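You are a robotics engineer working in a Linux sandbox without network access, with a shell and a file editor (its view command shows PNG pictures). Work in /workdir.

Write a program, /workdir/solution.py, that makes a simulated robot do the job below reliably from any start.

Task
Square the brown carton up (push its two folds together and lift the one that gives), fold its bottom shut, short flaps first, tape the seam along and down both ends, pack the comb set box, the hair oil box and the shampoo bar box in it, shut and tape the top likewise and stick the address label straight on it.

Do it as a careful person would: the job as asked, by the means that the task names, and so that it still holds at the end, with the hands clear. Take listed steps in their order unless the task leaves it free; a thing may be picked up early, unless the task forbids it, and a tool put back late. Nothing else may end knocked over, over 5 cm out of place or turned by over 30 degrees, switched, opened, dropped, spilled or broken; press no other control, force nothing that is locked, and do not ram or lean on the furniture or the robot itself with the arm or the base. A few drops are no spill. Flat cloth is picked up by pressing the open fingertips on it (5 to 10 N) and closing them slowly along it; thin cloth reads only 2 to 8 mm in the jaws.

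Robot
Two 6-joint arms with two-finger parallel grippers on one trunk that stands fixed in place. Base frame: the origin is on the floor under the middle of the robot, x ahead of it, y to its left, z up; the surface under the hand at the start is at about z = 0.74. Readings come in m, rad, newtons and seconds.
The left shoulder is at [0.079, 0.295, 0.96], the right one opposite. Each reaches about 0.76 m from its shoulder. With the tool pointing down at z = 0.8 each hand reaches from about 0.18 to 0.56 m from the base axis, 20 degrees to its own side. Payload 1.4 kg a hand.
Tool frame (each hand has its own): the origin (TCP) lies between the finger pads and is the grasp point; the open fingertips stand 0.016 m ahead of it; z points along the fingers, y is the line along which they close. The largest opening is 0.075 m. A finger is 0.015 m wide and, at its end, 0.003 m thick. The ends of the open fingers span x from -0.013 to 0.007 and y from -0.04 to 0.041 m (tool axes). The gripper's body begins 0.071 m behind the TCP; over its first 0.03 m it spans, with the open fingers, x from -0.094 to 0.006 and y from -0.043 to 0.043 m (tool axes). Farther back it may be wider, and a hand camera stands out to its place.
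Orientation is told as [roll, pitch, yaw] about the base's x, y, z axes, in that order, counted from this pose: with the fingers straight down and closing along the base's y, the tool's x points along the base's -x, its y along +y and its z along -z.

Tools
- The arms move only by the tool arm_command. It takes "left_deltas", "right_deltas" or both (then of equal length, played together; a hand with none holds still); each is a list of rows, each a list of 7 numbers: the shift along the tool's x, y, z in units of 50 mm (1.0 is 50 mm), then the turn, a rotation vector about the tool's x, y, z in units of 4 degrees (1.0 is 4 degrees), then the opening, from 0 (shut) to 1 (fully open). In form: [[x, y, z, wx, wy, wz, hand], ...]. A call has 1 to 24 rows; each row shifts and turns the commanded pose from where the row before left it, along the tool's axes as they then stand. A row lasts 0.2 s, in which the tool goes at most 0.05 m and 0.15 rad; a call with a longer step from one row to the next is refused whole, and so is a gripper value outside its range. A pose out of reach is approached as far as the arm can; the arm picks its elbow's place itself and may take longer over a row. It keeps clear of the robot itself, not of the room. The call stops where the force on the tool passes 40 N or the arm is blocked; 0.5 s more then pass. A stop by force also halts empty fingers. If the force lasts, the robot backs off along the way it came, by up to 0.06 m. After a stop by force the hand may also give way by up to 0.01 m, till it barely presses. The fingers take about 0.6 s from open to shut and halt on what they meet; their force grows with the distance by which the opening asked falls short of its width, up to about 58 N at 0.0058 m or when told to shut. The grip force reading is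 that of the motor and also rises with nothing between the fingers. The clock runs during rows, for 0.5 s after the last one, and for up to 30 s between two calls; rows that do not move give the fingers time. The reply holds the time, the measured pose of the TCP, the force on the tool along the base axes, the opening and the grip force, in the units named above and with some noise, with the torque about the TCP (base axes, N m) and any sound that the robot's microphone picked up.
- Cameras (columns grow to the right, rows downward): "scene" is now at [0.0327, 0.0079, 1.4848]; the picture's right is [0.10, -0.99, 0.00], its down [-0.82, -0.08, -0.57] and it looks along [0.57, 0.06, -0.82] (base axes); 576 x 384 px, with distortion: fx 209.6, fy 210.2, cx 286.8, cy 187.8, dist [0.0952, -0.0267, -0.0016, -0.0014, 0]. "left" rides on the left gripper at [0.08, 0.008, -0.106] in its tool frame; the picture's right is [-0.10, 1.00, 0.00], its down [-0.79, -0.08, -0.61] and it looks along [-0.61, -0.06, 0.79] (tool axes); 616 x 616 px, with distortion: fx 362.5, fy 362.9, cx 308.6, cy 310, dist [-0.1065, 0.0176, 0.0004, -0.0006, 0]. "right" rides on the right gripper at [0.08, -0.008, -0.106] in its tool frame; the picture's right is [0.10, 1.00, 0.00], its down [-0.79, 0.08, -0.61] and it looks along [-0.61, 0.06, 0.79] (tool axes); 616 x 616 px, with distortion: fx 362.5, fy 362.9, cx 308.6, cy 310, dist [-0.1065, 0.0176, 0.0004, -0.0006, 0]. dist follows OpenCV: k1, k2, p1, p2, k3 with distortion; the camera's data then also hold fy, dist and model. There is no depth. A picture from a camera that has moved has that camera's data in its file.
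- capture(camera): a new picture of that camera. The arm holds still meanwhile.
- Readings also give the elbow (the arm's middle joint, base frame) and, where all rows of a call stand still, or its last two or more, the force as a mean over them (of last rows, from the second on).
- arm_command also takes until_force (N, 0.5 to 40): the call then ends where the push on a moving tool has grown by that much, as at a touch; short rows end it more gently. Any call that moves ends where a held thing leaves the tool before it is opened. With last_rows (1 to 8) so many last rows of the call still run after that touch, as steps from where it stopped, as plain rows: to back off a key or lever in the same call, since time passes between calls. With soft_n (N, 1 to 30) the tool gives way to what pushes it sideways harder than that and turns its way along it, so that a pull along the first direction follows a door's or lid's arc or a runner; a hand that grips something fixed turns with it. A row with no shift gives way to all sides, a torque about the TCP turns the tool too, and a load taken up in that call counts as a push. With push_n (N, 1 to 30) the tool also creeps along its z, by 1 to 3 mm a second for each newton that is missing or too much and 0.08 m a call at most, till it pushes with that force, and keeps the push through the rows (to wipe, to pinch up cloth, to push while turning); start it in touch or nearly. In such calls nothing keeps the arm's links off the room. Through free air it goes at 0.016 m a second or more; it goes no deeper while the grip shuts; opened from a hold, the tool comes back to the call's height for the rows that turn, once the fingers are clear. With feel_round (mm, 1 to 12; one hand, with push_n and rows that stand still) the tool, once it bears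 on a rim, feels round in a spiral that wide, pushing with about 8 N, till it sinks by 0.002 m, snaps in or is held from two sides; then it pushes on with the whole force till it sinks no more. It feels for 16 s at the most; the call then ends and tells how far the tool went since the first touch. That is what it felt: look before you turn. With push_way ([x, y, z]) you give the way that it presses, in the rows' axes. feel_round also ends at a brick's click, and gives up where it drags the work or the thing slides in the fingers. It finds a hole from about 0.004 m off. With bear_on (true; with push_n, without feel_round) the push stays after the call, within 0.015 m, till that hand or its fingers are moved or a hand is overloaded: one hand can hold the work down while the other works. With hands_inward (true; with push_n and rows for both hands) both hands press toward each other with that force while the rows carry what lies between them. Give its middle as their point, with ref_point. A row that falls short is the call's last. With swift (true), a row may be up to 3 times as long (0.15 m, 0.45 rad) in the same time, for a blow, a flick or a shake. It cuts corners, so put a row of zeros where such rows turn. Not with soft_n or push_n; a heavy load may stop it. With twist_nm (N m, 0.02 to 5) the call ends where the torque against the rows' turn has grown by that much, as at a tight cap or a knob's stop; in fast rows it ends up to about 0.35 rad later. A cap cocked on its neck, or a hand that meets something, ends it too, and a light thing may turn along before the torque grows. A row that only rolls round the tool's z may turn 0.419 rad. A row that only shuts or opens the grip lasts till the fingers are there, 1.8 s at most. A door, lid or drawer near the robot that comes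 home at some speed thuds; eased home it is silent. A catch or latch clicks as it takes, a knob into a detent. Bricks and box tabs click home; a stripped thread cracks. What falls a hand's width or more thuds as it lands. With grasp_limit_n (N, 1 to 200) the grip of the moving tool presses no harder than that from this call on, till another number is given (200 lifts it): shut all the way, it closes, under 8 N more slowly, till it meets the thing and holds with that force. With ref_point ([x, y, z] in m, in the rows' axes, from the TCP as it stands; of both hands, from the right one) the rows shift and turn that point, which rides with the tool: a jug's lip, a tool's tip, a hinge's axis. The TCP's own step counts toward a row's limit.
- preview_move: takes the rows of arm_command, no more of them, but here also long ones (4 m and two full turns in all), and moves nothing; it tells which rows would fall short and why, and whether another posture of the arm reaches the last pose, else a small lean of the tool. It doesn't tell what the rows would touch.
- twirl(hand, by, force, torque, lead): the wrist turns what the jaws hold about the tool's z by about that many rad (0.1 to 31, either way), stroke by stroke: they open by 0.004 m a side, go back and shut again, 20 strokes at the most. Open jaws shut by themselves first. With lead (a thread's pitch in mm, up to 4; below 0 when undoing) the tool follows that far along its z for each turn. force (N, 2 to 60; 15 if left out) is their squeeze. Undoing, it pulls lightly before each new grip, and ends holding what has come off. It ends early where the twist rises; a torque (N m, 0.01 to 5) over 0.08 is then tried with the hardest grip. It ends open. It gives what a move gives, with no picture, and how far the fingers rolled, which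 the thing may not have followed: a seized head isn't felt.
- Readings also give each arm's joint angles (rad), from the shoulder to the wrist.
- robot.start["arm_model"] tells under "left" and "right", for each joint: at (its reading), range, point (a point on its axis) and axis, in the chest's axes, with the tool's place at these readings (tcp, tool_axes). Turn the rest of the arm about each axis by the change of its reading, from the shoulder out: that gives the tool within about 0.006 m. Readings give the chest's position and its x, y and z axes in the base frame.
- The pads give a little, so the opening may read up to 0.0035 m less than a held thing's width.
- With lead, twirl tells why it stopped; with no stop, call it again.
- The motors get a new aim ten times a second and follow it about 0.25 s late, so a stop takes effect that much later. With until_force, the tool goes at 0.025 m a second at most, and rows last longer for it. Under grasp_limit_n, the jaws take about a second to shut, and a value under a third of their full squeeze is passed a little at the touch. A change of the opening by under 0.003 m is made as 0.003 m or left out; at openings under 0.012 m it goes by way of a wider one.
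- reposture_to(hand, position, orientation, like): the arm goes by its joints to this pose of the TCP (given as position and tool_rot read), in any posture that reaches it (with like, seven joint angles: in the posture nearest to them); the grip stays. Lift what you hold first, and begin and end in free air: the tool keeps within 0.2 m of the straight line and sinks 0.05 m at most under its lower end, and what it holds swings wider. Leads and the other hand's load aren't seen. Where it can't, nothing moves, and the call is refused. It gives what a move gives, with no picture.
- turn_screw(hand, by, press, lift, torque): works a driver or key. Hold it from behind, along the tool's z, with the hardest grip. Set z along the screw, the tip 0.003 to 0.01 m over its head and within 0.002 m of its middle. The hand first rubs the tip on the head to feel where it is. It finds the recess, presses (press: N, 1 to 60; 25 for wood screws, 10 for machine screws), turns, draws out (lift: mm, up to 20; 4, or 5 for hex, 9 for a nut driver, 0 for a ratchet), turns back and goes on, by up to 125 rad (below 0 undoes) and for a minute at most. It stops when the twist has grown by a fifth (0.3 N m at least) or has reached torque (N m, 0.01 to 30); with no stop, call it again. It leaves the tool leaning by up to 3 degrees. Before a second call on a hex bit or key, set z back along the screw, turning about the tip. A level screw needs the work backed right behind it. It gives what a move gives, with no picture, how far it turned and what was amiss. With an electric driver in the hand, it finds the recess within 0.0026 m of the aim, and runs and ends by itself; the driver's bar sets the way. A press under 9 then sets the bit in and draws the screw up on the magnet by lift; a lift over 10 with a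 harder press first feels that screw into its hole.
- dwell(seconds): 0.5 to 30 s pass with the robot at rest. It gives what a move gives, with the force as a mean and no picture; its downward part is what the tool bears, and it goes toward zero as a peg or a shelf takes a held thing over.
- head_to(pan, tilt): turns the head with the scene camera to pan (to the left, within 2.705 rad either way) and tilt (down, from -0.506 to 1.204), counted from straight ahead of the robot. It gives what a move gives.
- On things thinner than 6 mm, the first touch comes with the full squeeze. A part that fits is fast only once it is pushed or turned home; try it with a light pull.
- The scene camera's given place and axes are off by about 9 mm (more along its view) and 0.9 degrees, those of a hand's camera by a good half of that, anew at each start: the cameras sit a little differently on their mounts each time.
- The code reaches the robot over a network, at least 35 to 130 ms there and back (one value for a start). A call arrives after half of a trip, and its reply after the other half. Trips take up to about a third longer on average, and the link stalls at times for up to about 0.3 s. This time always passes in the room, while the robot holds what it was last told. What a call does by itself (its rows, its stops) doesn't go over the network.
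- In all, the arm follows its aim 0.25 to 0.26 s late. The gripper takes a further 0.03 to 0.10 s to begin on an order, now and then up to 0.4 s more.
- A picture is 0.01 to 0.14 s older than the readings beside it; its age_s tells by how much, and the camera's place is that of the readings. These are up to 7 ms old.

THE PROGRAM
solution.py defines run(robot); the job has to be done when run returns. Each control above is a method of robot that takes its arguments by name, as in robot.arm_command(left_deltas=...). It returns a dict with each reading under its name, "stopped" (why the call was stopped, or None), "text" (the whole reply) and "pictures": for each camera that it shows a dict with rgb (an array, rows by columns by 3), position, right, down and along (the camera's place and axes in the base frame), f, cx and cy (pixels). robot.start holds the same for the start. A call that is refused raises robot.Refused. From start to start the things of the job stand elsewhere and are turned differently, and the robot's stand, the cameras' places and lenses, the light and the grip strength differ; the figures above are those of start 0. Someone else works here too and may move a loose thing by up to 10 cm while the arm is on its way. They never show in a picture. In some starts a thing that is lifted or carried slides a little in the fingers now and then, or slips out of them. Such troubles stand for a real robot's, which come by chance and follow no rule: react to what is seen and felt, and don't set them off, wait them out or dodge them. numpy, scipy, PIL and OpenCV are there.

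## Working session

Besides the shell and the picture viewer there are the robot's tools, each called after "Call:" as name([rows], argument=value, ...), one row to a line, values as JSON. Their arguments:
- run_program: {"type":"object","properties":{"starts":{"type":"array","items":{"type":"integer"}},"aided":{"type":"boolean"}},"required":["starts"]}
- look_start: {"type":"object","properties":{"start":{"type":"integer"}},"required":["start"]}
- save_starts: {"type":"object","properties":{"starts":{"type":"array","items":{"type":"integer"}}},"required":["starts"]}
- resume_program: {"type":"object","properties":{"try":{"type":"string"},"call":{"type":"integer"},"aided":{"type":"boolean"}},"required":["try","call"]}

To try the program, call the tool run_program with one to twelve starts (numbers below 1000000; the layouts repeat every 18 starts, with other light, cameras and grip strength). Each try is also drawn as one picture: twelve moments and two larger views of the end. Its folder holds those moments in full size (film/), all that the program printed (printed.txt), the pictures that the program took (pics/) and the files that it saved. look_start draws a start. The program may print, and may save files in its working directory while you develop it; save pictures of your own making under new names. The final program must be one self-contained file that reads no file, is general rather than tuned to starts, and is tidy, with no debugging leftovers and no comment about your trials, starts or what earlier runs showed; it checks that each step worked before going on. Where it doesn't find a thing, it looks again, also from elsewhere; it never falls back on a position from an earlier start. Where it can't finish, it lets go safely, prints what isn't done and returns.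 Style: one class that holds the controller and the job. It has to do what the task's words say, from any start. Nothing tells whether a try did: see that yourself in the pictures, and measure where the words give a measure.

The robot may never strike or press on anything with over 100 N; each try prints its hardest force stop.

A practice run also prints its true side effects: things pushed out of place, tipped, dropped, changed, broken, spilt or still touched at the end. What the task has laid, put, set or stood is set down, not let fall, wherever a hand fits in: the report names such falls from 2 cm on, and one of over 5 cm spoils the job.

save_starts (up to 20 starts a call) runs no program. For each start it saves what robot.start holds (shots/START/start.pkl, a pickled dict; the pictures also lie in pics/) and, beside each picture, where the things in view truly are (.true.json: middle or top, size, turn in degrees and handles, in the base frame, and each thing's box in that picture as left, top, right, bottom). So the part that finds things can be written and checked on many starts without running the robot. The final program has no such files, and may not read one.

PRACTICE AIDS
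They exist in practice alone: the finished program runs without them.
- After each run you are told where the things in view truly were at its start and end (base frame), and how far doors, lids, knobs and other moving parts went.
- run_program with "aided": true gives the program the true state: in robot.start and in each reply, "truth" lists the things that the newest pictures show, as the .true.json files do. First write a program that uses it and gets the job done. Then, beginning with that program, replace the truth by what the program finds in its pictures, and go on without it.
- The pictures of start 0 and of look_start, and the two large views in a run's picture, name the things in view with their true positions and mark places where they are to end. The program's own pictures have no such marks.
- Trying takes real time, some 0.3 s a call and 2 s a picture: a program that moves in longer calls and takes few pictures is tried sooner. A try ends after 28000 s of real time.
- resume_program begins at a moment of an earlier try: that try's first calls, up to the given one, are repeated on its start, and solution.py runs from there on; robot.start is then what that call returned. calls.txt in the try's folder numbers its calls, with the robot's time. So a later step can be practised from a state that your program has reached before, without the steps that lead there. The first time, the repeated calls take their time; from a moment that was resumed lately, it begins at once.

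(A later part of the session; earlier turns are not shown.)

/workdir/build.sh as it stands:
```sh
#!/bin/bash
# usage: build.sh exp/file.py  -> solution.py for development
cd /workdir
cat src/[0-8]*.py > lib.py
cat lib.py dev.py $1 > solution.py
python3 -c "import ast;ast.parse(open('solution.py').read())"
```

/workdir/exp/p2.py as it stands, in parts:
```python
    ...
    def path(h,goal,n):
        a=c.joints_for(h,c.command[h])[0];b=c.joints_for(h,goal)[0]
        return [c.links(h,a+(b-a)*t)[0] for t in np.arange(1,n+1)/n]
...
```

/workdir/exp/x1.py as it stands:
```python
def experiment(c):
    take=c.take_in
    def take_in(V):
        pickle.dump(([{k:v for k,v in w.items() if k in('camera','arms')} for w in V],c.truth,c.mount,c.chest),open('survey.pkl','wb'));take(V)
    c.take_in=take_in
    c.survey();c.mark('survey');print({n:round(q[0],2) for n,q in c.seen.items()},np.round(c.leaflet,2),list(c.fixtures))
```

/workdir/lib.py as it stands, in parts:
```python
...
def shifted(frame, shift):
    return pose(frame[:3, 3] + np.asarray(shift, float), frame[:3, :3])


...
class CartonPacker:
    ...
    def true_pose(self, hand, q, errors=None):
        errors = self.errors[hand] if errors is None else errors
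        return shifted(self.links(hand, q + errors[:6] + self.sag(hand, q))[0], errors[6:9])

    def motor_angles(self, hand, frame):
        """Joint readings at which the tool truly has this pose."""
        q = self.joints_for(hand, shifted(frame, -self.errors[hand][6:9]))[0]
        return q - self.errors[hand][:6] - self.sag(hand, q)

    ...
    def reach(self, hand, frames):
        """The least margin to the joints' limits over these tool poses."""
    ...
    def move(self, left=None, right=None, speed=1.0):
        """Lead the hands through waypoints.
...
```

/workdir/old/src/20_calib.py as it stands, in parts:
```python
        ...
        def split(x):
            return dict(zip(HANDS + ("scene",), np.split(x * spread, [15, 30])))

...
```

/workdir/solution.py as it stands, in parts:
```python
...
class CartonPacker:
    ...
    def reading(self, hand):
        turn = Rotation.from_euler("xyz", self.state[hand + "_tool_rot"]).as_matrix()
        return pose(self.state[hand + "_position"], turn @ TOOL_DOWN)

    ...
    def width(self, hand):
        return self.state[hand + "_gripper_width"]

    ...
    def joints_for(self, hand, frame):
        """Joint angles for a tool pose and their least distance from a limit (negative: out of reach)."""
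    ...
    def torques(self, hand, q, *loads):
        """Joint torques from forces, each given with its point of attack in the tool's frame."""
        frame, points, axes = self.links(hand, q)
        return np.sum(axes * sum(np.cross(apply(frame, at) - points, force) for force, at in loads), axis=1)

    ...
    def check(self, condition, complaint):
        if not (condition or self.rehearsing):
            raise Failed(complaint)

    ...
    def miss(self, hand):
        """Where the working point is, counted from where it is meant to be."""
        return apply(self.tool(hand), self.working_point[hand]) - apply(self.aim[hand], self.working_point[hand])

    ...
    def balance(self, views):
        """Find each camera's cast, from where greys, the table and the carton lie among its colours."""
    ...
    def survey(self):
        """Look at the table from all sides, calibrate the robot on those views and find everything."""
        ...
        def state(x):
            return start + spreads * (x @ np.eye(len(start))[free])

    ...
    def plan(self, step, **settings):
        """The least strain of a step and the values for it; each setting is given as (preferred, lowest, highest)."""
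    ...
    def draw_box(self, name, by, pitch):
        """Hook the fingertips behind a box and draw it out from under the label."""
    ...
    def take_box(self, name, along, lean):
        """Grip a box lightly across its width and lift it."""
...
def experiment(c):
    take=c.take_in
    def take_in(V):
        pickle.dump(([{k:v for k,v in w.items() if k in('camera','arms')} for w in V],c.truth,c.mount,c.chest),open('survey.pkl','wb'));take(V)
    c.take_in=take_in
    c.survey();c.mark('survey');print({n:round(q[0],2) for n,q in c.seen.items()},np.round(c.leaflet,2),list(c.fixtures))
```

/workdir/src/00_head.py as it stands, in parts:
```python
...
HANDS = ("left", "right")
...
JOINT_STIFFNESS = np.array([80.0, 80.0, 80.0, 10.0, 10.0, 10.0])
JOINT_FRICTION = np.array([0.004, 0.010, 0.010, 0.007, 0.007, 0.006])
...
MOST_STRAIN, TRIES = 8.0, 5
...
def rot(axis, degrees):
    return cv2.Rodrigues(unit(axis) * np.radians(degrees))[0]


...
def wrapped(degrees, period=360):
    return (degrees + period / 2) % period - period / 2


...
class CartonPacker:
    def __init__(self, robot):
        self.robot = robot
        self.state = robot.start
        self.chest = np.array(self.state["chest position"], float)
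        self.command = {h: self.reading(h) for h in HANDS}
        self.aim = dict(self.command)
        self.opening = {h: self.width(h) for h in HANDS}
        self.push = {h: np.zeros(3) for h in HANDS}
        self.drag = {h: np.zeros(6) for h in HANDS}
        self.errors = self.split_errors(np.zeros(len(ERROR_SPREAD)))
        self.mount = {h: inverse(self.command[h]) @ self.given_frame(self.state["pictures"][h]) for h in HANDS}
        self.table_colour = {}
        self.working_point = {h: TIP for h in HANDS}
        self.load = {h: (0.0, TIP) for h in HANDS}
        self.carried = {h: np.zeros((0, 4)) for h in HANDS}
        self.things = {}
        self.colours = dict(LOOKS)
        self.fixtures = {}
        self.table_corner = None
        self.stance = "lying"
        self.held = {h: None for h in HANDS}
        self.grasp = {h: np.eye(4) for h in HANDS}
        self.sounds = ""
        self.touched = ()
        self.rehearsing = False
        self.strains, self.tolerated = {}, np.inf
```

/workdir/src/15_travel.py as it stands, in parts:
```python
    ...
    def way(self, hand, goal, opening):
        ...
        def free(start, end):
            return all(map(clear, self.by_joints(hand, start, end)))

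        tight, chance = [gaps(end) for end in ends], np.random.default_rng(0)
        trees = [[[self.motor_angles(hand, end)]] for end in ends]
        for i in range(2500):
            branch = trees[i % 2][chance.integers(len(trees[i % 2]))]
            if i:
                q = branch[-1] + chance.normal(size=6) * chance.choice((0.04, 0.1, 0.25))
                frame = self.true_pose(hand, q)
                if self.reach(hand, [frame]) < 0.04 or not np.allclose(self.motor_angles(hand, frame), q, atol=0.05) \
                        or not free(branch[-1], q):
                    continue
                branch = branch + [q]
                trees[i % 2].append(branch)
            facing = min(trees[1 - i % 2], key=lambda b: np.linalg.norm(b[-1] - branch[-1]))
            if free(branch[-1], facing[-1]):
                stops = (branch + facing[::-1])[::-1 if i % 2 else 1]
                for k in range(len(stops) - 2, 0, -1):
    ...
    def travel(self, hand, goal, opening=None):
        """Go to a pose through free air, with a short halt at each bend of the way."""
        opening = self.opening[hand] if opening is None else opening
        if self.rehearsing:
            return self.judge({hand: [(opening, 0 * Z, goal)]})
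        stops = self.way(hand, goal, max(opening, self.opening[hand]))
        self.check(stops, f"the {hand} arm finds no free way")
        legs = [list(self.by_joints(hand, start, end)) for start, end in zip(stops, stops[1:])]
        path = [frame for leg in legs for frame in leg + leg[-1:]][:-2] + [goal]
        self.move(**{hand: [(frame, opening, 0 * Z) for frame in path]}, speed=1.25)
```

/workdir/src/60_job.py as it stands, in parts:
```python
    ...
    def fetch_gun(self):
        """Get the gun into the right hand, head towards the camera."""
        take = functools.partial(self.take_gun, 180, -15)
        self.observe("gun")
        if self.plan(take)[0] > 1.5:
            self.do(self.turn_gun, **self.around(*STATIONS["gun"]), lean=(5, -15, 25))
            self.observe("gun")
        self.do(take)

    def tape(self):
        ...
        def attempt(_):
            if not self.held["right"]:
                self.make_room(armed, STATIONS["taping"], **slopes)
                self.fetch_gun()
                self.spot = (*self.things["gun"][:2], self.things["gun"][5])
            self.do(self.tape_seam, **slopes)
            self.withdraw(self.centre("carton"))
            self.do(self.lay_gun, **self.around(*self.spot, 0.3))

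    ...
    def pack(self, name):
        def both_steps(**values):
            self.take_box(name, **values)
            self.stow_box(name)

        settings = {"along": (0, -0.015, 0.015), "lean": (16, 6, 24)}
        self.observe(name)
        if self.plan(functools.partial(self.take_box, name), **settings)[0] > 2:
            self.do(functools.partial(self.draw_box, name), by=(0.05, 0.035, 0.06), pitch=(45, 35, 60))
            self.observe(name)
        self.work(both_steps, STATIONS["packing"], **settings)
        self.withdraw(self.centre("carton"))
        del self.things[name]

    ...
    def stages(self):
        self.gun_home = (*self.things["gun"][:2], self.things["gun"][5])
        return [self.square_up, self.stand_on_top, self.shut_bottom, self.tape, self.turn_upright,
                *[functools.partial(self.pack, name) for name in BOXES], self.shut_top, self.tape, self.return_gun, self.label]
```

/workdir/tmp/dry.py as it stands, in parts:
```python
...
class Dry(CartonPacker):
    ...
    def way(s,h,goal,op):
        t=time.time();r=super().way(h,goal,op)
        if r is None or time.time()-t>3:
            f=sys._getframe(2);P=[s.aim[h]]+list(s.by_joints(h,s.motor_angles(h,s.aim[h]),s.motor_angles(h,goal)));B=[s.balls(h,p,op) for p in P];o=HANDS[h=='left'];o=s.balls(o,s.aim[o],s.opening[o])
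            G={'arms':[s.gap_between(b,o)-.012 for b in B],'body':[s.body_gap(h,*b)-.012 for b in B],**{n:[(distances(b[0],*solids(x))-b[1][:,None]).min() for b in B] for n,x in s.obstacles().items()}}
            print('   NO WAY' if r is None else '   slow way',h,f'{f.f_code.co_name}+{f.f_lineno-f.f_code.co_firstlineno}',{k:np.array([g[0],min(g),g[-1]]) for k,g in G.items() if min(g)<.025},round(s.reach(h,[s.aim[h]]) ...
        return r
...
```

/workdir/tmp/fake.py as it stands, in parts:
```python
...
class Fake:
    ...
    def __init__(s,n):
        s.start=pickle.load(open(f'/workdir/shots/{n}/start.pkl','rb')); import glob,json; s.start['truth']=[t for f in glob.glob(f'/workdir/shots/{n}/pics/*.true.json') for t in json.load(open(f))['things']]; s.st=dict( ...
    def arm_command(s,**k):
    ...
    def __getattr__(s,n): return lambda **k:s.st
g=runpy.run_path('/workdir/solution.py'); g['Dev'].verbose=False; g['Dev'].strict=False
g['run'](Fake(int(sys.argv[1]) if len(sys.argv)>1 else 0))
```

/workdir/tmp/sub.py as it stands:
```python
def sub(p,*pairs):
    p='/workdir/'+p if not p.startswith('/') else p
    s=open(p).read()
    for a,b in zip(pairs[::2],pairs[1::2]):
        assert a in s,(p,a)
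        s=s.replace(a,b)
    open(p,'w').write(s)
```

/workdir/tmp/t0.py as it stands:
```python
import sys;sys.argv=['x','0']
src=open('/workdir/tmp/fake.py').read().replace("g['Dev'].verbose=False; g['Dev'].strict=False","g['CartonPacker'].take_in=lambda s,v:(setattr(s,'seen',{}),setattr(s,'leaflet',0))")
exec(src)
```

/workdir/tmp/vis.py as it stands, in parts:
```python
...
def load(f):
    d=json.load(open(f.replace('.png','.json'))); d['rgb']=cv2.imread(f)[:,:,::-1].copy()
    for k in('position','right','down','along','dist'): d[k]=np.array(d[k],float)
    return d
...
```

```bash
cd /workdir && export OMP_NUM_THREADS=1 && python3 - <<'E'
import sys;sys.path.insert(0,'tmp')
from sub import sub
sub('src/15_travel.py','''                q = branch[-1] + chance.normal(size=6) * chance.choice((0.04, 0.1, 0.25))
                frame = self.true_pose(hand, q)
''','''                stride = chance.choice((0.04, 0.1, 0.25))
                frame = self.true_pose(hand, branch[-1] + chance.normal(size=6) * stride * chance.integers(2))
                frame = shifted(frame, (chance.normal(size=3) + 0.7 * Z) * stride / 4)
                q = self.motor_angles(hand, frame)
''','''                if self.reach(hand, [frame]) < 0.04 or not np.allclose(self.motor_angles(hand, frame), q, atol=0.05) \\
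                        or not free(branch[-1], q):
''','''                if self.reach(hand, [frame]) < 0.04 or not free(branch[-1], q):
''','''        stops = self.way(hand, goal, max(opening, self.opening[hand]))
''','''        narrow = min(opening, self.opening[hand])
        stops = self.way(hand, goal, narrow)
''','''[:-2] + [goal]
        self.move(**{hand: [(frame, opening, 0 * Z) for frame in path]}, speed=1.25)
''','''[:-2]
        self.move(**{hand: [(frame, narrow, 0 * Z) for frame in path] + [(goal, opening, 0 * Z)]}, speed=1.25)
''')
E
./build.sh exp/x1.py; (timeout 570 python3 -u tmp/dry.py 13,1,8,12,2,3,5 20 .7 > tmp/a.txt &); timeout 570 python3 -u tmp/dry.py 10,11,15,6,9,14 20 .7 > tmp/b.txt; sleep 20; cat tmp/a.txt tmp/b.txt | cut -c1-260
```

```text
LAYOUT 13 [ 0.301 -0.061 -1.314] gun [ 0.325 -0.432 -1.416]
     station whole 2.46 [  0.421  -0.026 -13.716] carton-leaflet=0.8@stand_up+10 carton-label=0.7@overfold+19 carton-feeder=0.6@overfold+19 17s
   slide_flat 4.77 {'x': 0.406, 'y': -0.041, 'yaw': -16.0, 'along': 0.04, 'tilt': 10.0, 'lean': 9.0} right-gun=4.0@slide_flat+14 left-feeder=0.6@slide_flat+19 carton-trunk=0.2@slide_flat+10 4s
     station whole 2.46 [  0.421  -0.026 -13.716] carton-leaflet=0.8@stand_up+10 carton-label=0.7@overfold+19 carton-feeder=0.6@overfold+19 16s
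   slide [  0.422  -0.029 -13.086]
   overfold(131,) 0.71 {'along': -0.011, 'tilt': 54.0, 'lean': 19.0, 'pitch': 53.0, 'swing': 48.0} carton-label=0.4@overfold+19 carton-feeder=0.3@overfold+19 2s
   stand_up 1.43 {'x': 0.43, 'y': -0.07, 'yaw': 10.0, 'swing': 30.0} carton-leaflet=1.4@stand_up+10 0s
   slide [ 0.422 -0.078 47.223]
   turn_over 2.17 {'x': 0.366, 'y': -0.126, 'yaw': 28.0} carton-trunk=1.4@turn_over+16 right-gun=0.5@turn_over+24 left-label=0.2@turn_over+22 7s
   draw_box('comb set box',) 25.34 {'by': 0.035, 'pitch': 60.0} left-body=16.0@draw_box+11 comb set box-trunk=6.5@stand+3 comb set box-table=2.9@stand+5 0s
     station both_steps 23.32 [ 0.424 -0.042  4.184] left-body=23.2@take_box+12 left-reach=0.2@take_box+12 1s
   both_steps 23.42 {'along': 0.015, 'lean': 24.0} left-body=22.8@take_box+12 left-reach=0.5@take_box+12 1s
   slide [ 0.415 -0.043  7.9  ]
   slide [ 0.486 -0.126  6.366]
   slide [ 0.442 -0.113 43.085]
   106s
LAYOUT 1 [0.38  0.006 3.   ] gun [ 0.443 -0.355  2.   ]
     station whole 2.68 [ 0.46  -0.015 -6.692] carton-gun=2.0@stand+3 carton-feeder=0.6@overfold+19 13s
   slide_flat 2.05 {'x': 0.461, 'y': -0.015, 'yaw': -9.0, 'along': -0.069, 'tilt': 10.0, 'lean': 7.0} carton-gun=2.0@stand+3 2s
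   slide [ 0.422 -0.078 47.223]
   slide [ 0.482 -0.113 10.787]
   slide [ 0.458 -0.079 45.647]
   65s
LAYOUT 8 [0.366 0.101 4.   ] gun [  0.388  -0.332 -16.   ]
   slide [  0.45    0.039 -16.112]
   slide [ 0.422 -0.078 47.223]
   slide [ 0.482 -0.113 10.787]
   slide [ 0.458 -0.079 45.647]
   47s
LAYOUT 12 [ 0.49  0.   -9.  ] gun [ 0.462 -0.372  9.   ]
   slide [  0.532   0.004 -17.18 ]
   slide [ 0.422 -0.078 47.223]
   slide [ 0.482 -0.113 10.787]
   slide [ 0.459 -0.065 47.276]
   61s
LAYOUT 2 [ 0.424 -0.039 12.   ] gun [ 0.463 -0.389  5.   ]
   slide_flat 1.06 {'x': 0.485, 'y': -0.006, 'yaw': -22.0, 'along': -0.057, 'tilt': 10.0, 'lean': 27.0} right-gun=0.5@slide_flat+14 carton-gun=0.4@slide_flat+10 4s
   slide [  0.471  -0.005 -20.833]
   slide [ 0.422 -0.078 47.223]
   slide [ 0.482 -0.113 10.787]
   slide [ 0.461 -0.063 47.635]
   67s
LAYOUT 10 [ 0.337 -0.001 -5.   ] gun [ 0.386 -0.396 28.   ]
   slide_flat 2.11 {'x': 0.419, 'y': -0.001, 'yaw': -15.0, 'along': 0.037, 'tilt': 10.0, 'lean': 35.0} left-shampoo bar box=1.9@slide_flat+16 carton-shampoo bar box=0.2@stand+3 3s
   slide [  0.427  -0.011 -11.309]
   slide [ 0.422 -0.078 47.223]
     station both_steps 1.06 [ 0.417 -0.046  6.064] left-body=1.1@take_box+12 1s
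   both_steps 1.05 {'along': 0.003, 'lean': 19.0} left-body=1.1@take_box+12 0s
   draw_box('hair oil box',) 17.04 {'by': 0.035, 'pitch': 60.0} left-reach=17.0@draw_box+11 0s
     station both_steps 6.53 [ 0.392 -0.022  4.945] left-reach=6.5@take_box+8 1s
   slide [ 0.392 -0.022  4.945]
     station both_steps 6.53 [ 0.392 -0.022  4.945] left-reach=6.5@take_box+8 1s
   both_steps 6.53 {'along': -0.015, 'lean': 6.0} left-reach=6.5@take_box+8 0s
   slide [ 0.482 -0.113 10.787]
   slide [ 0.43  -0.103 39.639]
   slide [ 0.43  -0.103 39.639]
   tape_seam 2.49 {'midway': -0.045, 'slope': 89.0} arms=2.4@tape_seam+35 1s
   93s
LAYOUT 11 [  0.366  -0.064 -10.   ] gun [ 0.378 -0.432  7.   ]
   slide_flat 0.71 {'x': 0.474, 'y': -0.048, 'yaw': -16.0, 'along': 0.015, 'tilt': 10.0, 'lean': 24.0} right-gun=0.4@slide_flat+19 carton-gun=0.2@slide_flat+10 5s
   slide [ 0.422 -0.078 47.223]
     station both_steps 1.99 [ 0.414 -0.039  6.022] left-label=1.9@take_box+12 1s
   both_steps 1.98 {'along': 0.014, 'lean': 24.0} left-label=1.9@take_box+12 0s
   slide [ 0.482 -0.113 10.787]
   slide [ 0.439 -0.077 41.796]
   slide [ 0.439 -0.077 41.796]
   tape_seam 3.68 {'midway': -0.045, 'slope': 89.0} arms=3.6@tape_seam+35 1s
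   70s
LAYOUT 15 [ 0.347  0.016 10.   ] gun [ 0.382 -0.348 -3.   ]
     station whole 1.22 [ 0.429  0.016 -6.625] carton-feeder=0.6@overfold+19 carton-label=0.3@overfold+19 carton-hair oil box=0.2@overfold+19 9s
   slide_flat 3.31 {'x': 0.429, 'y': 0.018, 'yaw': -6.0, 'along': -0.024, 'tilt': 10.0, 'lean': 9.0} right-gun=3.1@slide_flat+14 left-body=0.2@slide_flat+16 3s
     station whole 1.22 [ 0.429  0.016 -6.625] carton-feeder=0.6@overfold+19 carton-label=0.3@overfold+19 carton-hair oil box=0.2@overfold+19 9s
   slide [ 0.422 -0.078 47.223]
     station both_steps 1.90 [ 0.421 -0.043  3.557] left-label=1.9@take_box+12 1s
   both_steps 1.90 {'along': -0.002, 'lean': 24.0} left-label=1.9@take_box+12 0s
   slide [ 0.482 -0.113 10.787]
   slide [ 0.453 -0.083 45.945]
   65s
LAYOUT 6 [0.488 0.012 8.   ] gun [ 0.539 -0.354  8.   ]
   slide [ 0.422 -0.078 47.223]
     station both_steps 0.98 [ 0.407 -0.02   3.287] left-feeder=0.9@take_box+12 1s
   both_steps 1.32 {'along': -0.006, 'lean': 16.0} left-feeder=0.7@take_box+12 left-label=0.6@take_box+12 0s
   slide [ 0.482 -0.113 10.787]
   slide [ 0.461 -0.063 47.635]
   38s
LAYOUT 9 [ 0.423 -0.051  5.   ] gun [ 0.446 -0.415 14.   ]
     station whole 1.11 [  0.509  -0.042 -17.977] carton-feeder=0.6@overfold+19 carton-gun=0.3@stand+3 carton-leaflet=0.2@stand_up+10 10s
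   slide [  0.508  -0.035 -18.683]
     station whole 1.11 [  0.509  -0.042 -17.977] carton-feeder=0.6@overfold+19 carton-gun=0.3@stand+3 carton-leaflet=0.2@stand_up+10 10s
   slide [ 0.422 -0.078 47.223]
     station both_steps 0.79 [ 0.383 -0.037  3.621] left-feeder=0.7@take_box+12 1s
   slide [ 0.383 -0.037  3.621]
     station both_steps 0.79 [ 0.383 -0.037  3.621] left-feeder=0.7@take_box+12 1s
   both_steps 0.78 {'along': -0.013, 'lean': 13.0} left-feeder=0.7@take_box+12 0s
   slide [ 0.482 -0.113 10.787]
   slide [ 0.461 -0.063 47.635]
   72sTraceback (most recent call last):
  File "/workdir/tmp/dry.py", line 58, in <module>
    c=layout(n);print('LAYOUT',n,c.things['carton'][[0,1,5]],'gun',c.things['gun'][[0,1,5]]);t=time.time()
  File "/workdir/tmp/dry.py", line 48, in layout
    b=T['brown carton'];c.things['carton']=np.r_[b['centre'][:2],TABLE,0,0,b['yaw']+90,2,0,0,0,0];C=c.place('carton')
      ~^^^^^^^^^^^^^^^^
KeyError: 'brown carton'
Traceback (most recent call last):
  File "/workdir/tmp/dry.py", line 58, in <module>
    c=layout(n);print('LAYOUT',n,c.things['carton'][[0,1,5]],'gun',c.things['gun'][[0,1,5]]);t=time.time()
  File "/workdir/tmp/dry.py", line 48, in layout
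    b=T['brown carton'];c.things['carton']=np.r_[b['centre'][:2],TABLE,0,0,b['yaw']+90,2,0,0,0,0];C=c.place('carton')
      ~^^^^^^^^^^^^^^^^
KeyError: 'brown carton'
```

```bash
cd /workdir && export OMP_NUM_THREADS=1 && cat > dev.py <<'E'

# ---- development wrapper: logging, marks
import pickle, time, os, sys, traceback
np.set_printoptions(precision=3, suppress=True, linewidth=220, legacy='1.25')
LOG=open('log.txt','w',buffering=1)
def print(*a):
    LOG.write(' '.join(map(str,a))+'\n')
def nm(f): return getattr(f,'__name__',None) or f.func.__name__+str(tuple(round(a,3) if isinstance(a,float) else a for a in f.args))
def caller(skip=('judge','move','travel','both','sweep','stand','play','call','wait','grip','settle','dwell')):
    f=sys._getframe(2)
    while f.f_code.co_name in skip: f=f.f_back
    return f'{f.f_code.co_name}+{f.f_lineno-f.f_code.co_firstlineno}'
TRUE={'carton':'brown carton','label':'address label','gun':'red tape gun'}
class Dev(CartonPacker):
    where={}
    def __init__(s, robot):
        s.n=0; s.pic=0; s.truth={}; s.cpu=time.process_time(); s.stage=0
        if 'RESUME' in globals():
            s.robot=robot; s.state=robot.start
            s.restore(RESUME); s.pic=0
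        else: super().__init__(robot)
    def call(s,name,**k):
        if s.rehearsing: return s.state
        r=super().call(name,**k); s.n+=1
        if name=='capture': s.pic+=1
        if r['stopped'] or 'out of reach' in r['text']: print(f'   #{s.n} STOP',caller(),str(r['stopped'])[:150],[l[:170] for l in r['text'].split('\n') if 'out of reach' in l],{h:(np.linalg.norm(s.command[h][:3,3]-s.reading(h)[:3,3]).round(3)) for h in HANDS})
        for l in r['text'].split('\n'):
            if l.startswith('heard'): print(f'     ~#{s.n}',caller(),l[:90])
        if r.get('truth'): s.truth.update({x['name']:{**x,'call':s.n} for x in r['truth']})
        return r
    def play(s,rows):
        super().play(rows)
        w=caller()
        if not w.startswith(('withdraw','survey')): print(f'       .#{s.n}',w,*[f"{h[0]} miss {(s.miss(h)*1e3).round(0)} F {felt(s,h)} w {s.width(h)*1e3:.0f}" for h in rows])
    def strain(s,w,m,c):
        if s.tolerated==np.inf and max(0,1-m/c)**2>s.strains.get(w,0): s.where[w]=caller()
        super().strain(w,m,c)
    def top(c): return ' '.join(f"{'-'.join(k) if isinstance(k,tuple) else k}={v:.1f}@{c.where.get(k)}" for k,v in sorted(c.strains.items(),key=lambda t:-t[1]) if v>.15)
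    def do(s,step,**k):
        st,v=s.plan(step,**k)
        print(f" DO #{s.n} {nm(step)} {st:.2f}",*[f'{a}={b:.3g}' for a,b in v.items()],s.top())
        s.check(st<MOST_STRAIN,'there is no room for it');step(**v)
    def told(s,name):
        t=s.truth.get(TRUE.get(name,name));x=s.things[name]
        out=f'{x[:2]} {x[5]:.1f} '+(str(x[6:].round(0)) if name=='carton' else '')
        if not t or t['call']<s.n-3: return out+' (no truth)'
        c=np.array(t['centre'][:2]);yaw=t['yaw']+(0 if name=='gun' else 90)
        if name=='carton':
            T=s.truth;W=[v['now'] if 'back' not in n else 180-v['now'] for n,v in T.items() if n.endswith('wall') and v['call']>=s.n-3]
            if s.stance!='lying': c=min((c+k*(rot(Z,yaw)@X)[:2]*.085 for k in(1,-1)),key=lambda p:np.linalg.norm(p-x[:2]))
            out+=f" TRUE W={W[0] if W else -1:.0f} "+' '.join(sorted(f"{''.join(w[0] for w in n.split()[2:4])}={v['now']:.0f}" for n,v in T.items() if n.endswith('flap') and abs(v['now'])>.5))
        return out+f" off {((x[:2]-c)*1e3).round(0)} {wrapped(x[5]-yaw,180):.1f} tilt {t['tilt']}"
    def locate(s,name,views):
        s.q=super().locate(name,views);s.qs.append(round(s.q,2));s.views=views;return s.q
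    def dump(s,name):
        pickle.dump(({k:getattr(s,k) for k in('things','fixtures','errors','table_corner','stance','table_colour','held','colours')},s.before,[{k:v for k,v in w.items() if k not in('rgb','valid','clear')} for w in s.views],s.pic),open(f'obs_{s.n}.pkl','wb'))
    def observe(s,name):
        if s.rehearsing: return super().observe(name)
        s.qs=[];s.before=s.things[name]
        try: super().observe(name)
        finally:
            print(f'  SEE #{s.n} p{s.pic} {name} q',s.qs,s.told(name))
            if s.qs: s.dump(name)
    def glance(s,name):
        if s.rehearsing: return
        s.qs=[];s.before=s.things[name]
        try: super().glance(name)
        finally: print(f'    glance #{s.n} p{s.pic} {name} q',s.qs,s.told(name));s.dump(name)
    def mark(s,name):
        d={k:v for k,v in s.__dict__.items() if k not in('robot','cpu','views') and not callable(v)}; d['state']={k:v for k,v in s.state.items() if k!='pictures'}
        pickle.dump(d,open(f'mark_{name}.pkl','wb')); print(f'=== MARK {name} at call {s.n} t={s.state["time_s"]:.0f} cpu={time.process_time()-s.cpu:.0f}')
    def restore(s,what):
        run_,name=what.split()
        s.__dict__.update(pickle.load(open(f'/workdir/runs/{run_}/mark_{name}.pkl','rb')))
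def felt(c,h):
    """force that the working point exerts, from the springs' deflection"""
    q=c.joints_for(h,c.reading(h))[0];qc=c.joints_for(h,c.command[h])[0]
    tau=(qc-q)*JOINT_STIFFNESS-c.torques(h,q,(c.load[h][0]*Z,c.load[h][1]))
    J=np.column_stack([c.torques(h,q,(e,c.working_point[h])) for e in np.eye(3)]);w=1/(JOINT_FRICTION*JOINT_STIFFNESS)
    return np.linalg.lstsq(J*w[:,None],tau*w,rcond=None)[0].round(0)
def job(c,last=99):
    if 'RESUME' not in globals():
        c.survey();print({n:round(q[0],2) for n,q in c.seen.items()},np.round(c.leaflet,2),list(c.fixtures));c.mark(0)
    for i,st in enumerate(c.stages()):
        if c.stage<=i<last: st();c.stage=i+1;c.mark(i+1)
def run(robot):
    try: experiment(Dev(robot))
    except Failed as e: print('FAILED',e)
    except Exception: print('CRASH',traceback.format_exc())
E
python3 - <<'E'
import sys;sys.path.insert(0,'tmp')
from sub import sub
sub('src/60_job.py','''        self.gun_home = (*self.things["gun"][:2], self.things["gun"][5])
''','','''        self.observe("gun")
        if self.plan(take)''','''        self.observe("gun")
        self.gun_home = self.gun_home or tuple(self.things["gun"][[0, 1, 5]])
        if self.plan(take)''','(*self.things["gun"][:2], self.things["gun"][5])','tuple(self.things["gun"][[0, 1, 5]])',
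'''        if self.plan(functools.partial(self.take_box, name), **settings)[0] > 2:
            self.do(functools.partial(self.draw_box, name), by=(0.05, 0.035, 0.06), pitch=(45, 35, 60))
''','''        if self.plan(functools.partial(self.take_box, name), **settings)[0] > self.plan(drawn, **hook, **settings)[0] + 0.5:
            self.do(functools.partial(self.draw_box, name), **hook)
''','''        settings = {"along"''','''        def drawn(by, pitch, **values):
            self.draw_box(name, by, pitch)
            self.take_box(name, **values)

        hook = {"by": (0.05, 0.035, 0.06), "pitch": (45, 35, 60)}
        settings = {"along"''')
sub('src/00_head.py','''        self.sounds = ""
''','''        self.gun_home = None
        self.sounds = ""
''')
E
echo 'def experiment(c): job(c)' > exp/all.py
cat > tmp/fake2.py <<'E'
# smoke test of solution.py's dev wrapper + perception calls on a kinematic dummy
import sys;sys.argv=['x','16']
src=open('/workdir/tmp/fake.py').read().replace("g['Dev'].verbose=False; g['Dev'].strict=False","""
def take_in(s,v):
    s.balance(v);s.__dict__.update(pickle.load(open('/workdir/tmp/lay_16.pkl','rb')));s.seen={};s.leaflet=0
g['CartonPacker'].take_in=take_in
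old=g['CartonPacker'].locate
def locate(s,n,v):
    b=s.things[n];old(s,n,v);s.things[n]=b;return .9
g['CartonPacker'].locate=locate
oc=g['CartonPacker'].check
g['CartonPacker'].check=lambda s,c,m:oc(s,c or 'fingers' in m,m)
""").replace("s.st['text']='time_s'","s.st['text']='time_s';s.st['stopped']=None")
exec(src)
E
./build.sh exp/all.py; time timeout 560 python3 tmp/fake2.py; grep -v '^       \.' /tmp/fake/log.txt | cut -c1-150 | tail -15
```

```text
    glance #520 p147 gun q [0.9] [ 0.47 -0.42] 66.0  off [23. 27.] 77.0 tilt 0
 DO #527 tape_seam 0.53 midway=-0.045 slope=89 arms=0.5@tape_seam+35
    glance #532 p150 carton q [0.9] [ 0.461 -0.063] 47.4 [88. 45. 96. 45. 92.] TRUE W=2  off [-55. -34.] 39.4 tilt 0
 DO #564 lay_gun 0.00 x=0.47 y=-0.42 yaw=66 
  SEE #582 p153 carton q [0.9] [ 0.461 -0.063] 47.4 [88. 90. 92. 90. 92.] TRUE W=2  off [-55. -34.] 39.4 tilt 0
=== MARK 10 at call 582 t=0 cpu=79
  SEE #588 p156 gun q [0.9] [ 0.47 -0.42] 66.0  off [23. 27.] 77.0 tilt 0
 DO #588 back 0.00 lean=5 x=0.449 y=-0.447 yaw=-10.6 
    glance #593 p159 gun q [0.9] [ 0.47 -0.42] 66.0  off [23. 27.] 77.0 tilt 0
  SEE #613 p162 gun q [0.9] [ 0.449 -0.447] -10.6  off [ 2. -0.] 0.4 tilt 0
=== MARK 11 at call 613 t=0 cpu=79
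  SEE #619 p165 label q [0.9] [0.562 0.181] -3.5  off [-1.  3.] -0.5 tilt 0
 DO #619 both_steps 0.00 pitch=25 swing=0 
    glance #625 p168 label q [0.9] [0.562 0.181] -3.5  off [-1.  3.] -0.5 tilt 0
=== MARK 12 at call 647 t=0 cpu=80
real	1m20.075s
user	1m20.399s
sys	0m0.173s
```

Call:
run_program(starts=[0,3,10,14], aided=true)

```text
start 0: the program ran to its end; ended at 672 s after 382 calls; force stops 0; side effects: post carton front bottom is still touched; picture: runs/069_start0/film.png
truly, at the start (base frame, m): brown carton middle [0.486, -0.035, 0.742], turned -89.0 degrees; comb set box middle [0.358, 0.193, 0.753], turned -91.0 degrees; brown carton inside top [0.441, -0.036, 0.828], turned -89.0 degrees; hair oil box middle [0.429, 0.188, 0.76], turned -95.0 degrees; shampoo bar box middle [0.516, 0.18, 0.756], turned -90.0 degrees; address label middle [0.606, 0.202, 0.815], turned -81.0 degrees; brown carton left bottom flap middle [0.395, -0.002, 0.749], turned to 0.0 degrees (shut 90.0, open 0.0); brown carton front bottom flap middle [0.392, -0.037, 0.742], turned to 0.0 degrees (shut 90.0, open 0.0); brown carton back bottom flap middle [0.396, -0.207, 0.752], turned to 0.0 degrees (shut 90.0, open 0.0); brown carton left wall middle [0.485, 0.0, 0.749], turned to 2.0 degrees (shut 90.0, open 0.0); brown carton back wall middle [0.489, -0.205, 0.752], turned to 178.0 degrees (shut 90.0, open 0.0); label feeder middle [0.632, 0.206, 0.777], turned -81.0 degrees; brown carton left top flap middle [0.575, 0.002, 0.749], turned to 0.0 degrees (shut 90.0, open 0.0); brown carton front top flap middle [0.58, -0.033, 0.742], turned to 0.0 degrees (shut 90.0, open 0.0); brown carton back top flap middle [0.583, -0.203, 0.752], turned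 to 0.0 degrees (shut 90.0, open 0.0)
truly, at the end (base frame, m): brown carton middle [0.349, 0.016, 0.891], turned -95.0 degrees; comb set box middle [0.355, 0.217, 0.753], turned -87.0 degrees; brown carton inside top [0.439, 0.008, 0.928], turned -95.0 degrees; hair oil box middle [0.428, 0.212, 0.76], turned -91.0 degrees; shampoo bar box middle [0.516, 0.18, 0.756], turned -90.0 degrees; address label middle [0.606, 0.202, 0.815], turned -81.0 degrees; brown carton left bottom flap middle [0.45, 0.099, 0.963], turned to 40.5 degrees (shut 90.0, open 0.0); brown carton front bottom flap middle [0.358, 0.015, 0.984], turned to 1.6 degrees (shut 90.0, open 0.0); brown carton left wall middle [0.446, 0.128, 0.883], turned to 88.3 degrees (shut 90.0, open 0.0); brown carton back bottom flap middle [0.53, -0.005, 0.97], turned to -0.7 degrees (shut 90.0, open 0.0); brown carton left top flap middle [0.439, 0.129, 0.794], turned to -1.4 degrees (shut 90.0, open 0.0); brown carton front top flap middle [0.343, 0.017, 0.797], turned to 1.5 degrees (shut 90.0, open 0.0); brown carton back wall middle [0.521, -0.004, 0.876], turned to 91.7 degrees (shut 90.0, open 0.0); brown carton right bottom flap middle [0.432, -0.114, 0.973], turned to 2.7 degrees (shut 90.0, open 0.0); brown carton right wall middle [0.425, -0.115, 0.883], turned to 88.3 degrees (shut 90.0, open 0.0); brown carton back top flap middle [0.513, -0.003, 0.783], turned to 0.5 degrees (shut 90.0, open 0.0)
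truly, parts that move: brown carton left bottom flap turns from 90 (shut) to 0 (open) degrees: 0 at the start, 0 to 45.2 on the way, 40.5 at the end; brown carton front bottom flap turns from 90 (shut) to 0 (open) degrees: 0 at the start, -2.2 to 2.6 on the way, 1.6 at the end; brown carton back bottom flap turns from 90 (shut) to 0 (open) degrees: 0 at the start, -10.7 to 14.9 on the way, -0.7 at the end; brown carton left wall turns from 90 (shut) to 0 (open) degrees: 2 at the start, 2 to 135 on the way, 88.3 at the end; brown carton back wall turns from 90 (shut) to 0 (open) degrees: 178 at the start, 45 to 178 on the way, 91.7 at the end; brown carton left top flap turns from 90 (shut) to 0 (open) degrees: 0 at the start, -1.7 to 2.7 on the way, -1.4 at the end; brown carton front top flap turns from 90 (shut) to 0 (open) degrees: 0 at the start, -0.1 to 1.9 on the way, 1.5 at the end; brown carton back top flap turns from 90 (shut) to 0 (open) degrees: 0 at the start, -2.7 to 10.9 on the way, 0.5 at the end

start 3: the program ran to its end; ended at 259 s after 157 calls; force stops 0; side effects: none; picture: runs/069_start3/film.png
truly, at the start (base frame, m): comb set box middle [0.345, 0.205, 0.753], turned -90.0 degrees; brown carton inside top [0.457, -0.032, 0.828], turned -104.0 degrees; hair oil box middle [0.412, 0.267, 0.76], turned -85.0 degrees; shampoo bar box middle [0.505, 0.205, 0.756], turned -90.0 degrees; address label middle [0.599, 0.205, 0.815], turned -90.0 degrees; brown carton back bottom flap middle [0.368, -0.185, 0.752], turned to 0.0 degrees (shut 90.0, open 0.0); brown carton front bottom flap middle [0.41, -0.02, 0.742], turned to 0.0 degrees (shut 90.0, open 0.0); brown carton left bottom flap middle [0.422, 0.013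, 0.749], turned to 0.0 degrees (shut 90.0, open 0.0); brown carton back wall middle [0.459, -0.207, 0.752], turned to 178.0 degrees (shut 90.0, open 0.0); brown carton left wall middle [0.509, -0.008, 0.749], turned to 2.0 degrees (shut 90.0, open 0.0); label feeder middle [0.625, 0.205, 0.777], turned -90.0 degrees; brown carton back top flap middle [0.55, -0.23, 0.752], turned to 0.0 degrees (shut 90.0, open 0.0); brown carton front top flap middle [0.592, -0.065, 0.742], turned to 0.0 degrees (shut 90.0, open 0.0); brown carton left top flap middle [0.596, -0.03, 0.749], turned to 0.0 degrees (shut 90.0, open 0.0)
truly, at the end (base frame, m): brown carton middle [0.316, -0.001, 0.876], turned -75.0 degrees; comb set box middle [0.344, 0.208, 0.753], turned -90.0 degrees; brown carton inside top [0.4, 0.02, 0.921], turned -75.0 degrees; hair oil box middle [0.412, 0.267, 0.76], turned -85.0 degrees; shampoo bar box middle [0.505, 0.205, 0.756], turned -90.0 degrees; address label middle [0.599, 0.205, 0.815], turned -90.0 degrees; brown carton left bottom flap middle [0.378, 0.099, 0.949], turned to 53.6 degrees (shut 90.0, open 0.0); brown carton left wall middle [0.371, 0.133, 0.876], turned to 86.3 degrees (shut 90.0, open 0.0); brown carton right bottom flap middle [0.43, -0.09, 0.964], turned to 17.4 degrees (shut 90.0, open 0.0); brown carton right wall middle [0.432, -0.103, 0.876], turned to 86.3 degrees (shut 90.0, open 0.0); brown carton left top flap middle [0.371, 0.132, 0.786], turned to 1.1 degrees (shut 90.0, open 0.0); brown carton front bottom flap middle [0.316, -0.002, 0.97], turned to -1.4 degrees (shut 90.0, open 0.0); brown carton right top flap middle [0.432, -0.103, 0.786], turned to -0.9 degrees (shut 90.0, open 0.0); brown carton back bottom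 flap middle [0.486, 0.032, 0.97], turned to 0.9 degrees (shut 90.0, open 0.0); brown carton back wall middle [0.487, 0.032, 0.876], turned to 93.7 degrees (shut 90.0, open 0.0); brown carton front top flap middle [0.316, -0.001, 0.783], turned to -0.3 degrees (shut 90.0, open 0.0)
truly, parts that move: brown carton back bottom flap turns from 90 (shut) to 0 (open) degrees: 0 at the start, -11 to 15.1 on the way, 0.9 at the end; brown carton front bottom flap turns from 90 (shut) to 0 (open) degrees: 0 at the start, -1.4 to 0 on the way, -1.4 at the end; brown carton left bottom flap turns from 90 (shut) to 0 (open) degrees: 0 at the start, 0 to 53.7 on the way, 53.6 at the end; brown carton back wall turns from 90 (shut) to 0 (open) degrees: 178 at the start, 46.9 to 178 on the way, 93.7 at the end; brown carton left wall turns from 90 (shut) to 0 (open) degrees: 2 at the start, 2 to 133.1 on the way, 86.3 at the end; brown carton back top flap turns from 90 (shut) to 0 (open) degrees: 0 at the start, 0 to 5 on the way, 5 at the end; brown carton front top flap turns from 90 (shut) to 0 (open) degrees: 0 at the start, -0.3 to 1.8 on the way, -0.3 at the end; brown carton left top flap turns from 90 (shut) to 0 (open) degrees: 0 at the start, 0 to 1.1 on the way, 1.1 at the end

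start 10: the program ran to its end; ended at 491 s after 247 calls; force stops 0; side effects: none; picture: runs/069_start10/film.png
truly, at the start (base frame, m): brown carton middle [0.337, -0.001, 0.742], turned -95.0 degrees; comb set box middle [0.232, 0.249, 0.753], turned 87.0 degrees; brown carton inside top [0.293, 0.003, 0.828], turned -95.0 degrees; hair oil box middle [0.345, 0.321, 0.76], turned 55.0 degrees; shampoo bar box middle [0.377, 0.18, 0.756], turned -90.0 degrees; address label middle [0.501, 0.229, 0.815], turned -91.0 degrees; brown carton front bottom flap middle [0.244, 0.007, 0.742], turned to 0.0 degrees (shut 90.0, open 0.0); brown carton left bottom flap middle [0.251, 0.042, 0.749], turned to 0.0 degrees (shut 90.0, open 0.0); brown carton left wall middle [0.34, 0.034, 0.749], turned to 2.0 degrees (shut 90.0, open 0.0); brown carton back bottom flap middle [0.229, -0.162, 0.752], turned to 0.0 degrees (shut 90.0, open 0.0); brown carton back wall middle [0.323, -0.17, 0.752], turned to 178.0 degrees (shut 90.0, open 0.0); brown carton front top flap middle [0.431, -0.009, 0.742], turned to 0.0 degrees (shut 90.0, open 0.0); brown carton left top flap middle [0.43, 0.026, 0.749], turned to 0.0 degrees (shut 90.0, open 0.0); brown carton back top flap middle [0.416, -0.178, 0.752], turned to 0.0 degrees (shut 90.0, open 0.0); label feeder middle [0.527, 0.229, 0.777], turned -91.0 degrees; red tape gun middle [0.386, -0.396, 0.769], turned 28.0 degrees
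truly, at the end (base frame, m): brown carton middle [0.411, -0.006, 0.742], turned -98.0 degrees; comb set box middle [0.232, 0.249, 0.753], turned 87.0 degrees; brown carton inside top [0.367, 0.0, 0.828], turned -98.0 degrees; hair oil box middle [0.345, 0.321, 0.76], turned 55.0 degrees; shampoo bar box middle [0.377, 0.181, 0.756], turned -90.0 degrees; address label middle [0.501, 0.229, 0.815], turned -91.0 degrees; brown carton front bottom flap middle [0.319, 0.008, 0.742], turned to 0.0 degrees (shut 90.0, open 0.0); brown carton left bottom flap middle [0.328, 0.042, 0.749], turned to 0.0 degrees (shut 90.0, open 0.0); brown carton left wall middle [0.417, 0.028, 0.749], turned to 2.0 degrees (shut 90.0, open 0.0); brown carton back bottom flap middle [0.294, -0.16, 0.752], turned to 0.0 degrees (shut 90.0, open 0.0); brown carton right bottom flap middle [0.292, -0.196, 0.745], turned to -0.0 degrees (shut 90.0, open 0.0); brown carton back wall middle [0.386, -0.174, 0.752], turned to 178.0 degrees (shut 90.0, open 0.0); brown carton right wall middle [0.381, -0.209, 0.745], turned to 2.0 degrees (shut 90.0, open 0.0); brown carton left top flap middle [0.506, 0.015, 0.749], turned to 0.0 degrees (shut 90.0, open 0.0); brown carton front top flap middle [0.504, -0.02, 0.742], turned to -0.0 degrees (shut 90.0, open 0.0); brown carton back top flap middle [0.479, -0.188, 0.752], turned to 0.0 degrees (shut 90.0, open 0.0)
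truly, parts that move: brown carton front bottom flap turns from 90 (shut) to 0 (open) degrees: 0 at the start, 0 to 0 on the way, 0 at the end; brown carton left bottom flap turns from 90 (shut) to 0 (open) degrees: 0 at the start, 0 to 0 on the way, 0 at the end; brown carton left wall turns from 90 (shut) to 0 (open) degrees: 2 at the start, 2 to 2 on the way, 2 at the end; brown carton back bottom flap turns from 90 (shut) to 0 (open) degrees: 0 at the start, 0 to 0 on the way, 0 at the end; brown carton back wall turns from 90 (shut) to 0 (open) degrees: 178 at the start, 178 to 178 on the way, 178 at the end; brown carton front top flap turns from 90 (shut) to 0 (open) degrees: 0 at the start, 0 to 0 on the way, -0 at the end; brown carton left top flap turns from 90 (shut) to 0 (open) degrees: 0 at the start, 0 to 0 on the way, 0 at the end; brown carton back top flap turns from 90 (shut) to 0 (open) degrees: 0 at the start, 0 to 0 on the way, 0 at the end

start 14: the program ran to its end; ended at 382 s after 219 calls; force stops 0; side effects: none; picture: runs/069_start14/film.png
truly, at the start (base frame, m): comb set box middle [0.34, 0.193, 0.753], turned -78.0 degrees; brown carton inside top [0.446, -0.05, 0.828], turned -111.0 degrees; hair oil box middle [0.445, 0.19, 0.76], turned -89.0 degrees; shampoo bar box middle [0.515, 0.263, 0.756], turned -86.0 degrees; address label middle [0.614, 0.204, 0.815], turned -83.0 degrees; brown carton back bottom flap middle [0.34, -0.191, 0.752], turned to 0.0 degrees (shut 90.0, open 0.0); brown carton front bottom flap middle [0.4, -0.033, 0.742], turned to 0.0 degrees (shut 90.0, open 0.0); brown carton left bottom flap middle [0.417, -0.001, 0.749], turned to 0.0 degrees (shut 90.0, open 0.0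); brown carton back wall middle [0.427, -0.225, 0.752], turned to 178.0 degrees (shut 90.0, open 0.0); brown carton left wall middle [0.501, -0.033, 0.749], turned to 2.0 degrees (shut 90.0, open 0.0); brown carton back top flap middle [0.515, -0.258, 0.752], turned to 0.0 degrees (shut 90.0, open 0.0); brown carton front top flap middle [0.576, -0.1, 0.742], turned to 0.0 degrees (shut 90.0, open 0.0); brown carton left top flap middle [0.585, -0.065, 0.749], turned to 0.0 degrees (shut 90.0, open 0.0); label feeder middle [0.639, 0.207, 0.777], turned -83.0 degrees
truly, at the end (base frame, m): brown carton middle [0.374, -0.089, 0.872], turned -53.0 degrees; comb set box middle [0.34, 0.193, 0.753], turned -78.0 degrees; brown carton inside top [0.443, -0.037, 0.919], turned -53.0 degrees; hair oil box middle [0.445, 0.191, 0.76], turned -89.0 degrees; shampoo bar box middle [0.515, 0.263, 0.756], turned -86.0 degrees; address label middle [0.614, 0.204, 0.815], turned -83.0 degrees; brown carton front bottom flap middle [0.397, -0.071, 0.955], turned to 44.4 degrees (shut 90.0, open 0.0); brown carton left wall middle [0.37, 0.061, 0.874], turned to 89.7 degrees (shut 90.0, open 0.0); brown carton front top flap middle [0.353, -0.105, 0.789], turned to -41.6 degrees (shut 90.0, open 0.0); brown carton left bottom flap middle [0.395, 0.026, 0.914], turned to 100.0 degrees (shut 90.0, open 0.0); brown carton right bottom flap middle [0.491, -0.1, 0.915], turned to 97.7 degrees (shut 90.0, open 0.0); brown carton right wall middle [0.518, -0.133, 0.874], turned to 89.7 degrees (shut 90.0, open 0.0); brown carton left top flap middle [0.372, 0.061, 0.785], turned to 1.3 degrees (shut 90.0, open 0.0); brown carton back bottom flap middle [0.495, 0.003, 0.965], turned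 to 27.7 degrees (shut 90.0, open 0.0); brown carton right top flap middle [0.519, -0.132, 0.785], turned to -0.0 degrees (shut 90.0, open 0.0); red tape gun middle [0.455, -0.461, 0.769], turned 10.0 degrees
truly, parts that move: brown carton back bottom flap turns from 90 (shut) to 0 (open) degrees: 0 at the start, -11 to 50.5 on the way, 27.7 at the end; brown carton front bottom flap turns from 90 (shut) to 0 (open) degrees: 0 at the start, -1.5 to 78.7 on the way, 44.4 at the end; brown carton left bottom flap turns from 90 (shut) to 0 (open) degrees: 0 at the start, 0 to 165.6 on the way, 100 at the end; brown carton back wall turns from 90 (shut) to 0 (open) degrees: 178 at the start, 45 to 178 on the way, 90.3 at the end; brown carton left wall turns from 90 (shut) to 0 (open) degrees: 2 at the start, 2 to 135 on the way, 89.7 at the end; brown carton back top flap turns from 90 (shut) to 0 (open) degrees: 0 at the start, 0 to 3.2 on the way, 1 at the end; brown carton front top flap turns from 90 (shut) to 0 (open) degrees: 0 at the start, -75.3 to 1.9 on the way, -41.6 at the end; brown carton left top flap turns from 90 (shut) to 0 (open) degrees: 0 at the start, -10.2 to 1.3 on the way, 1.3 at the end
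```

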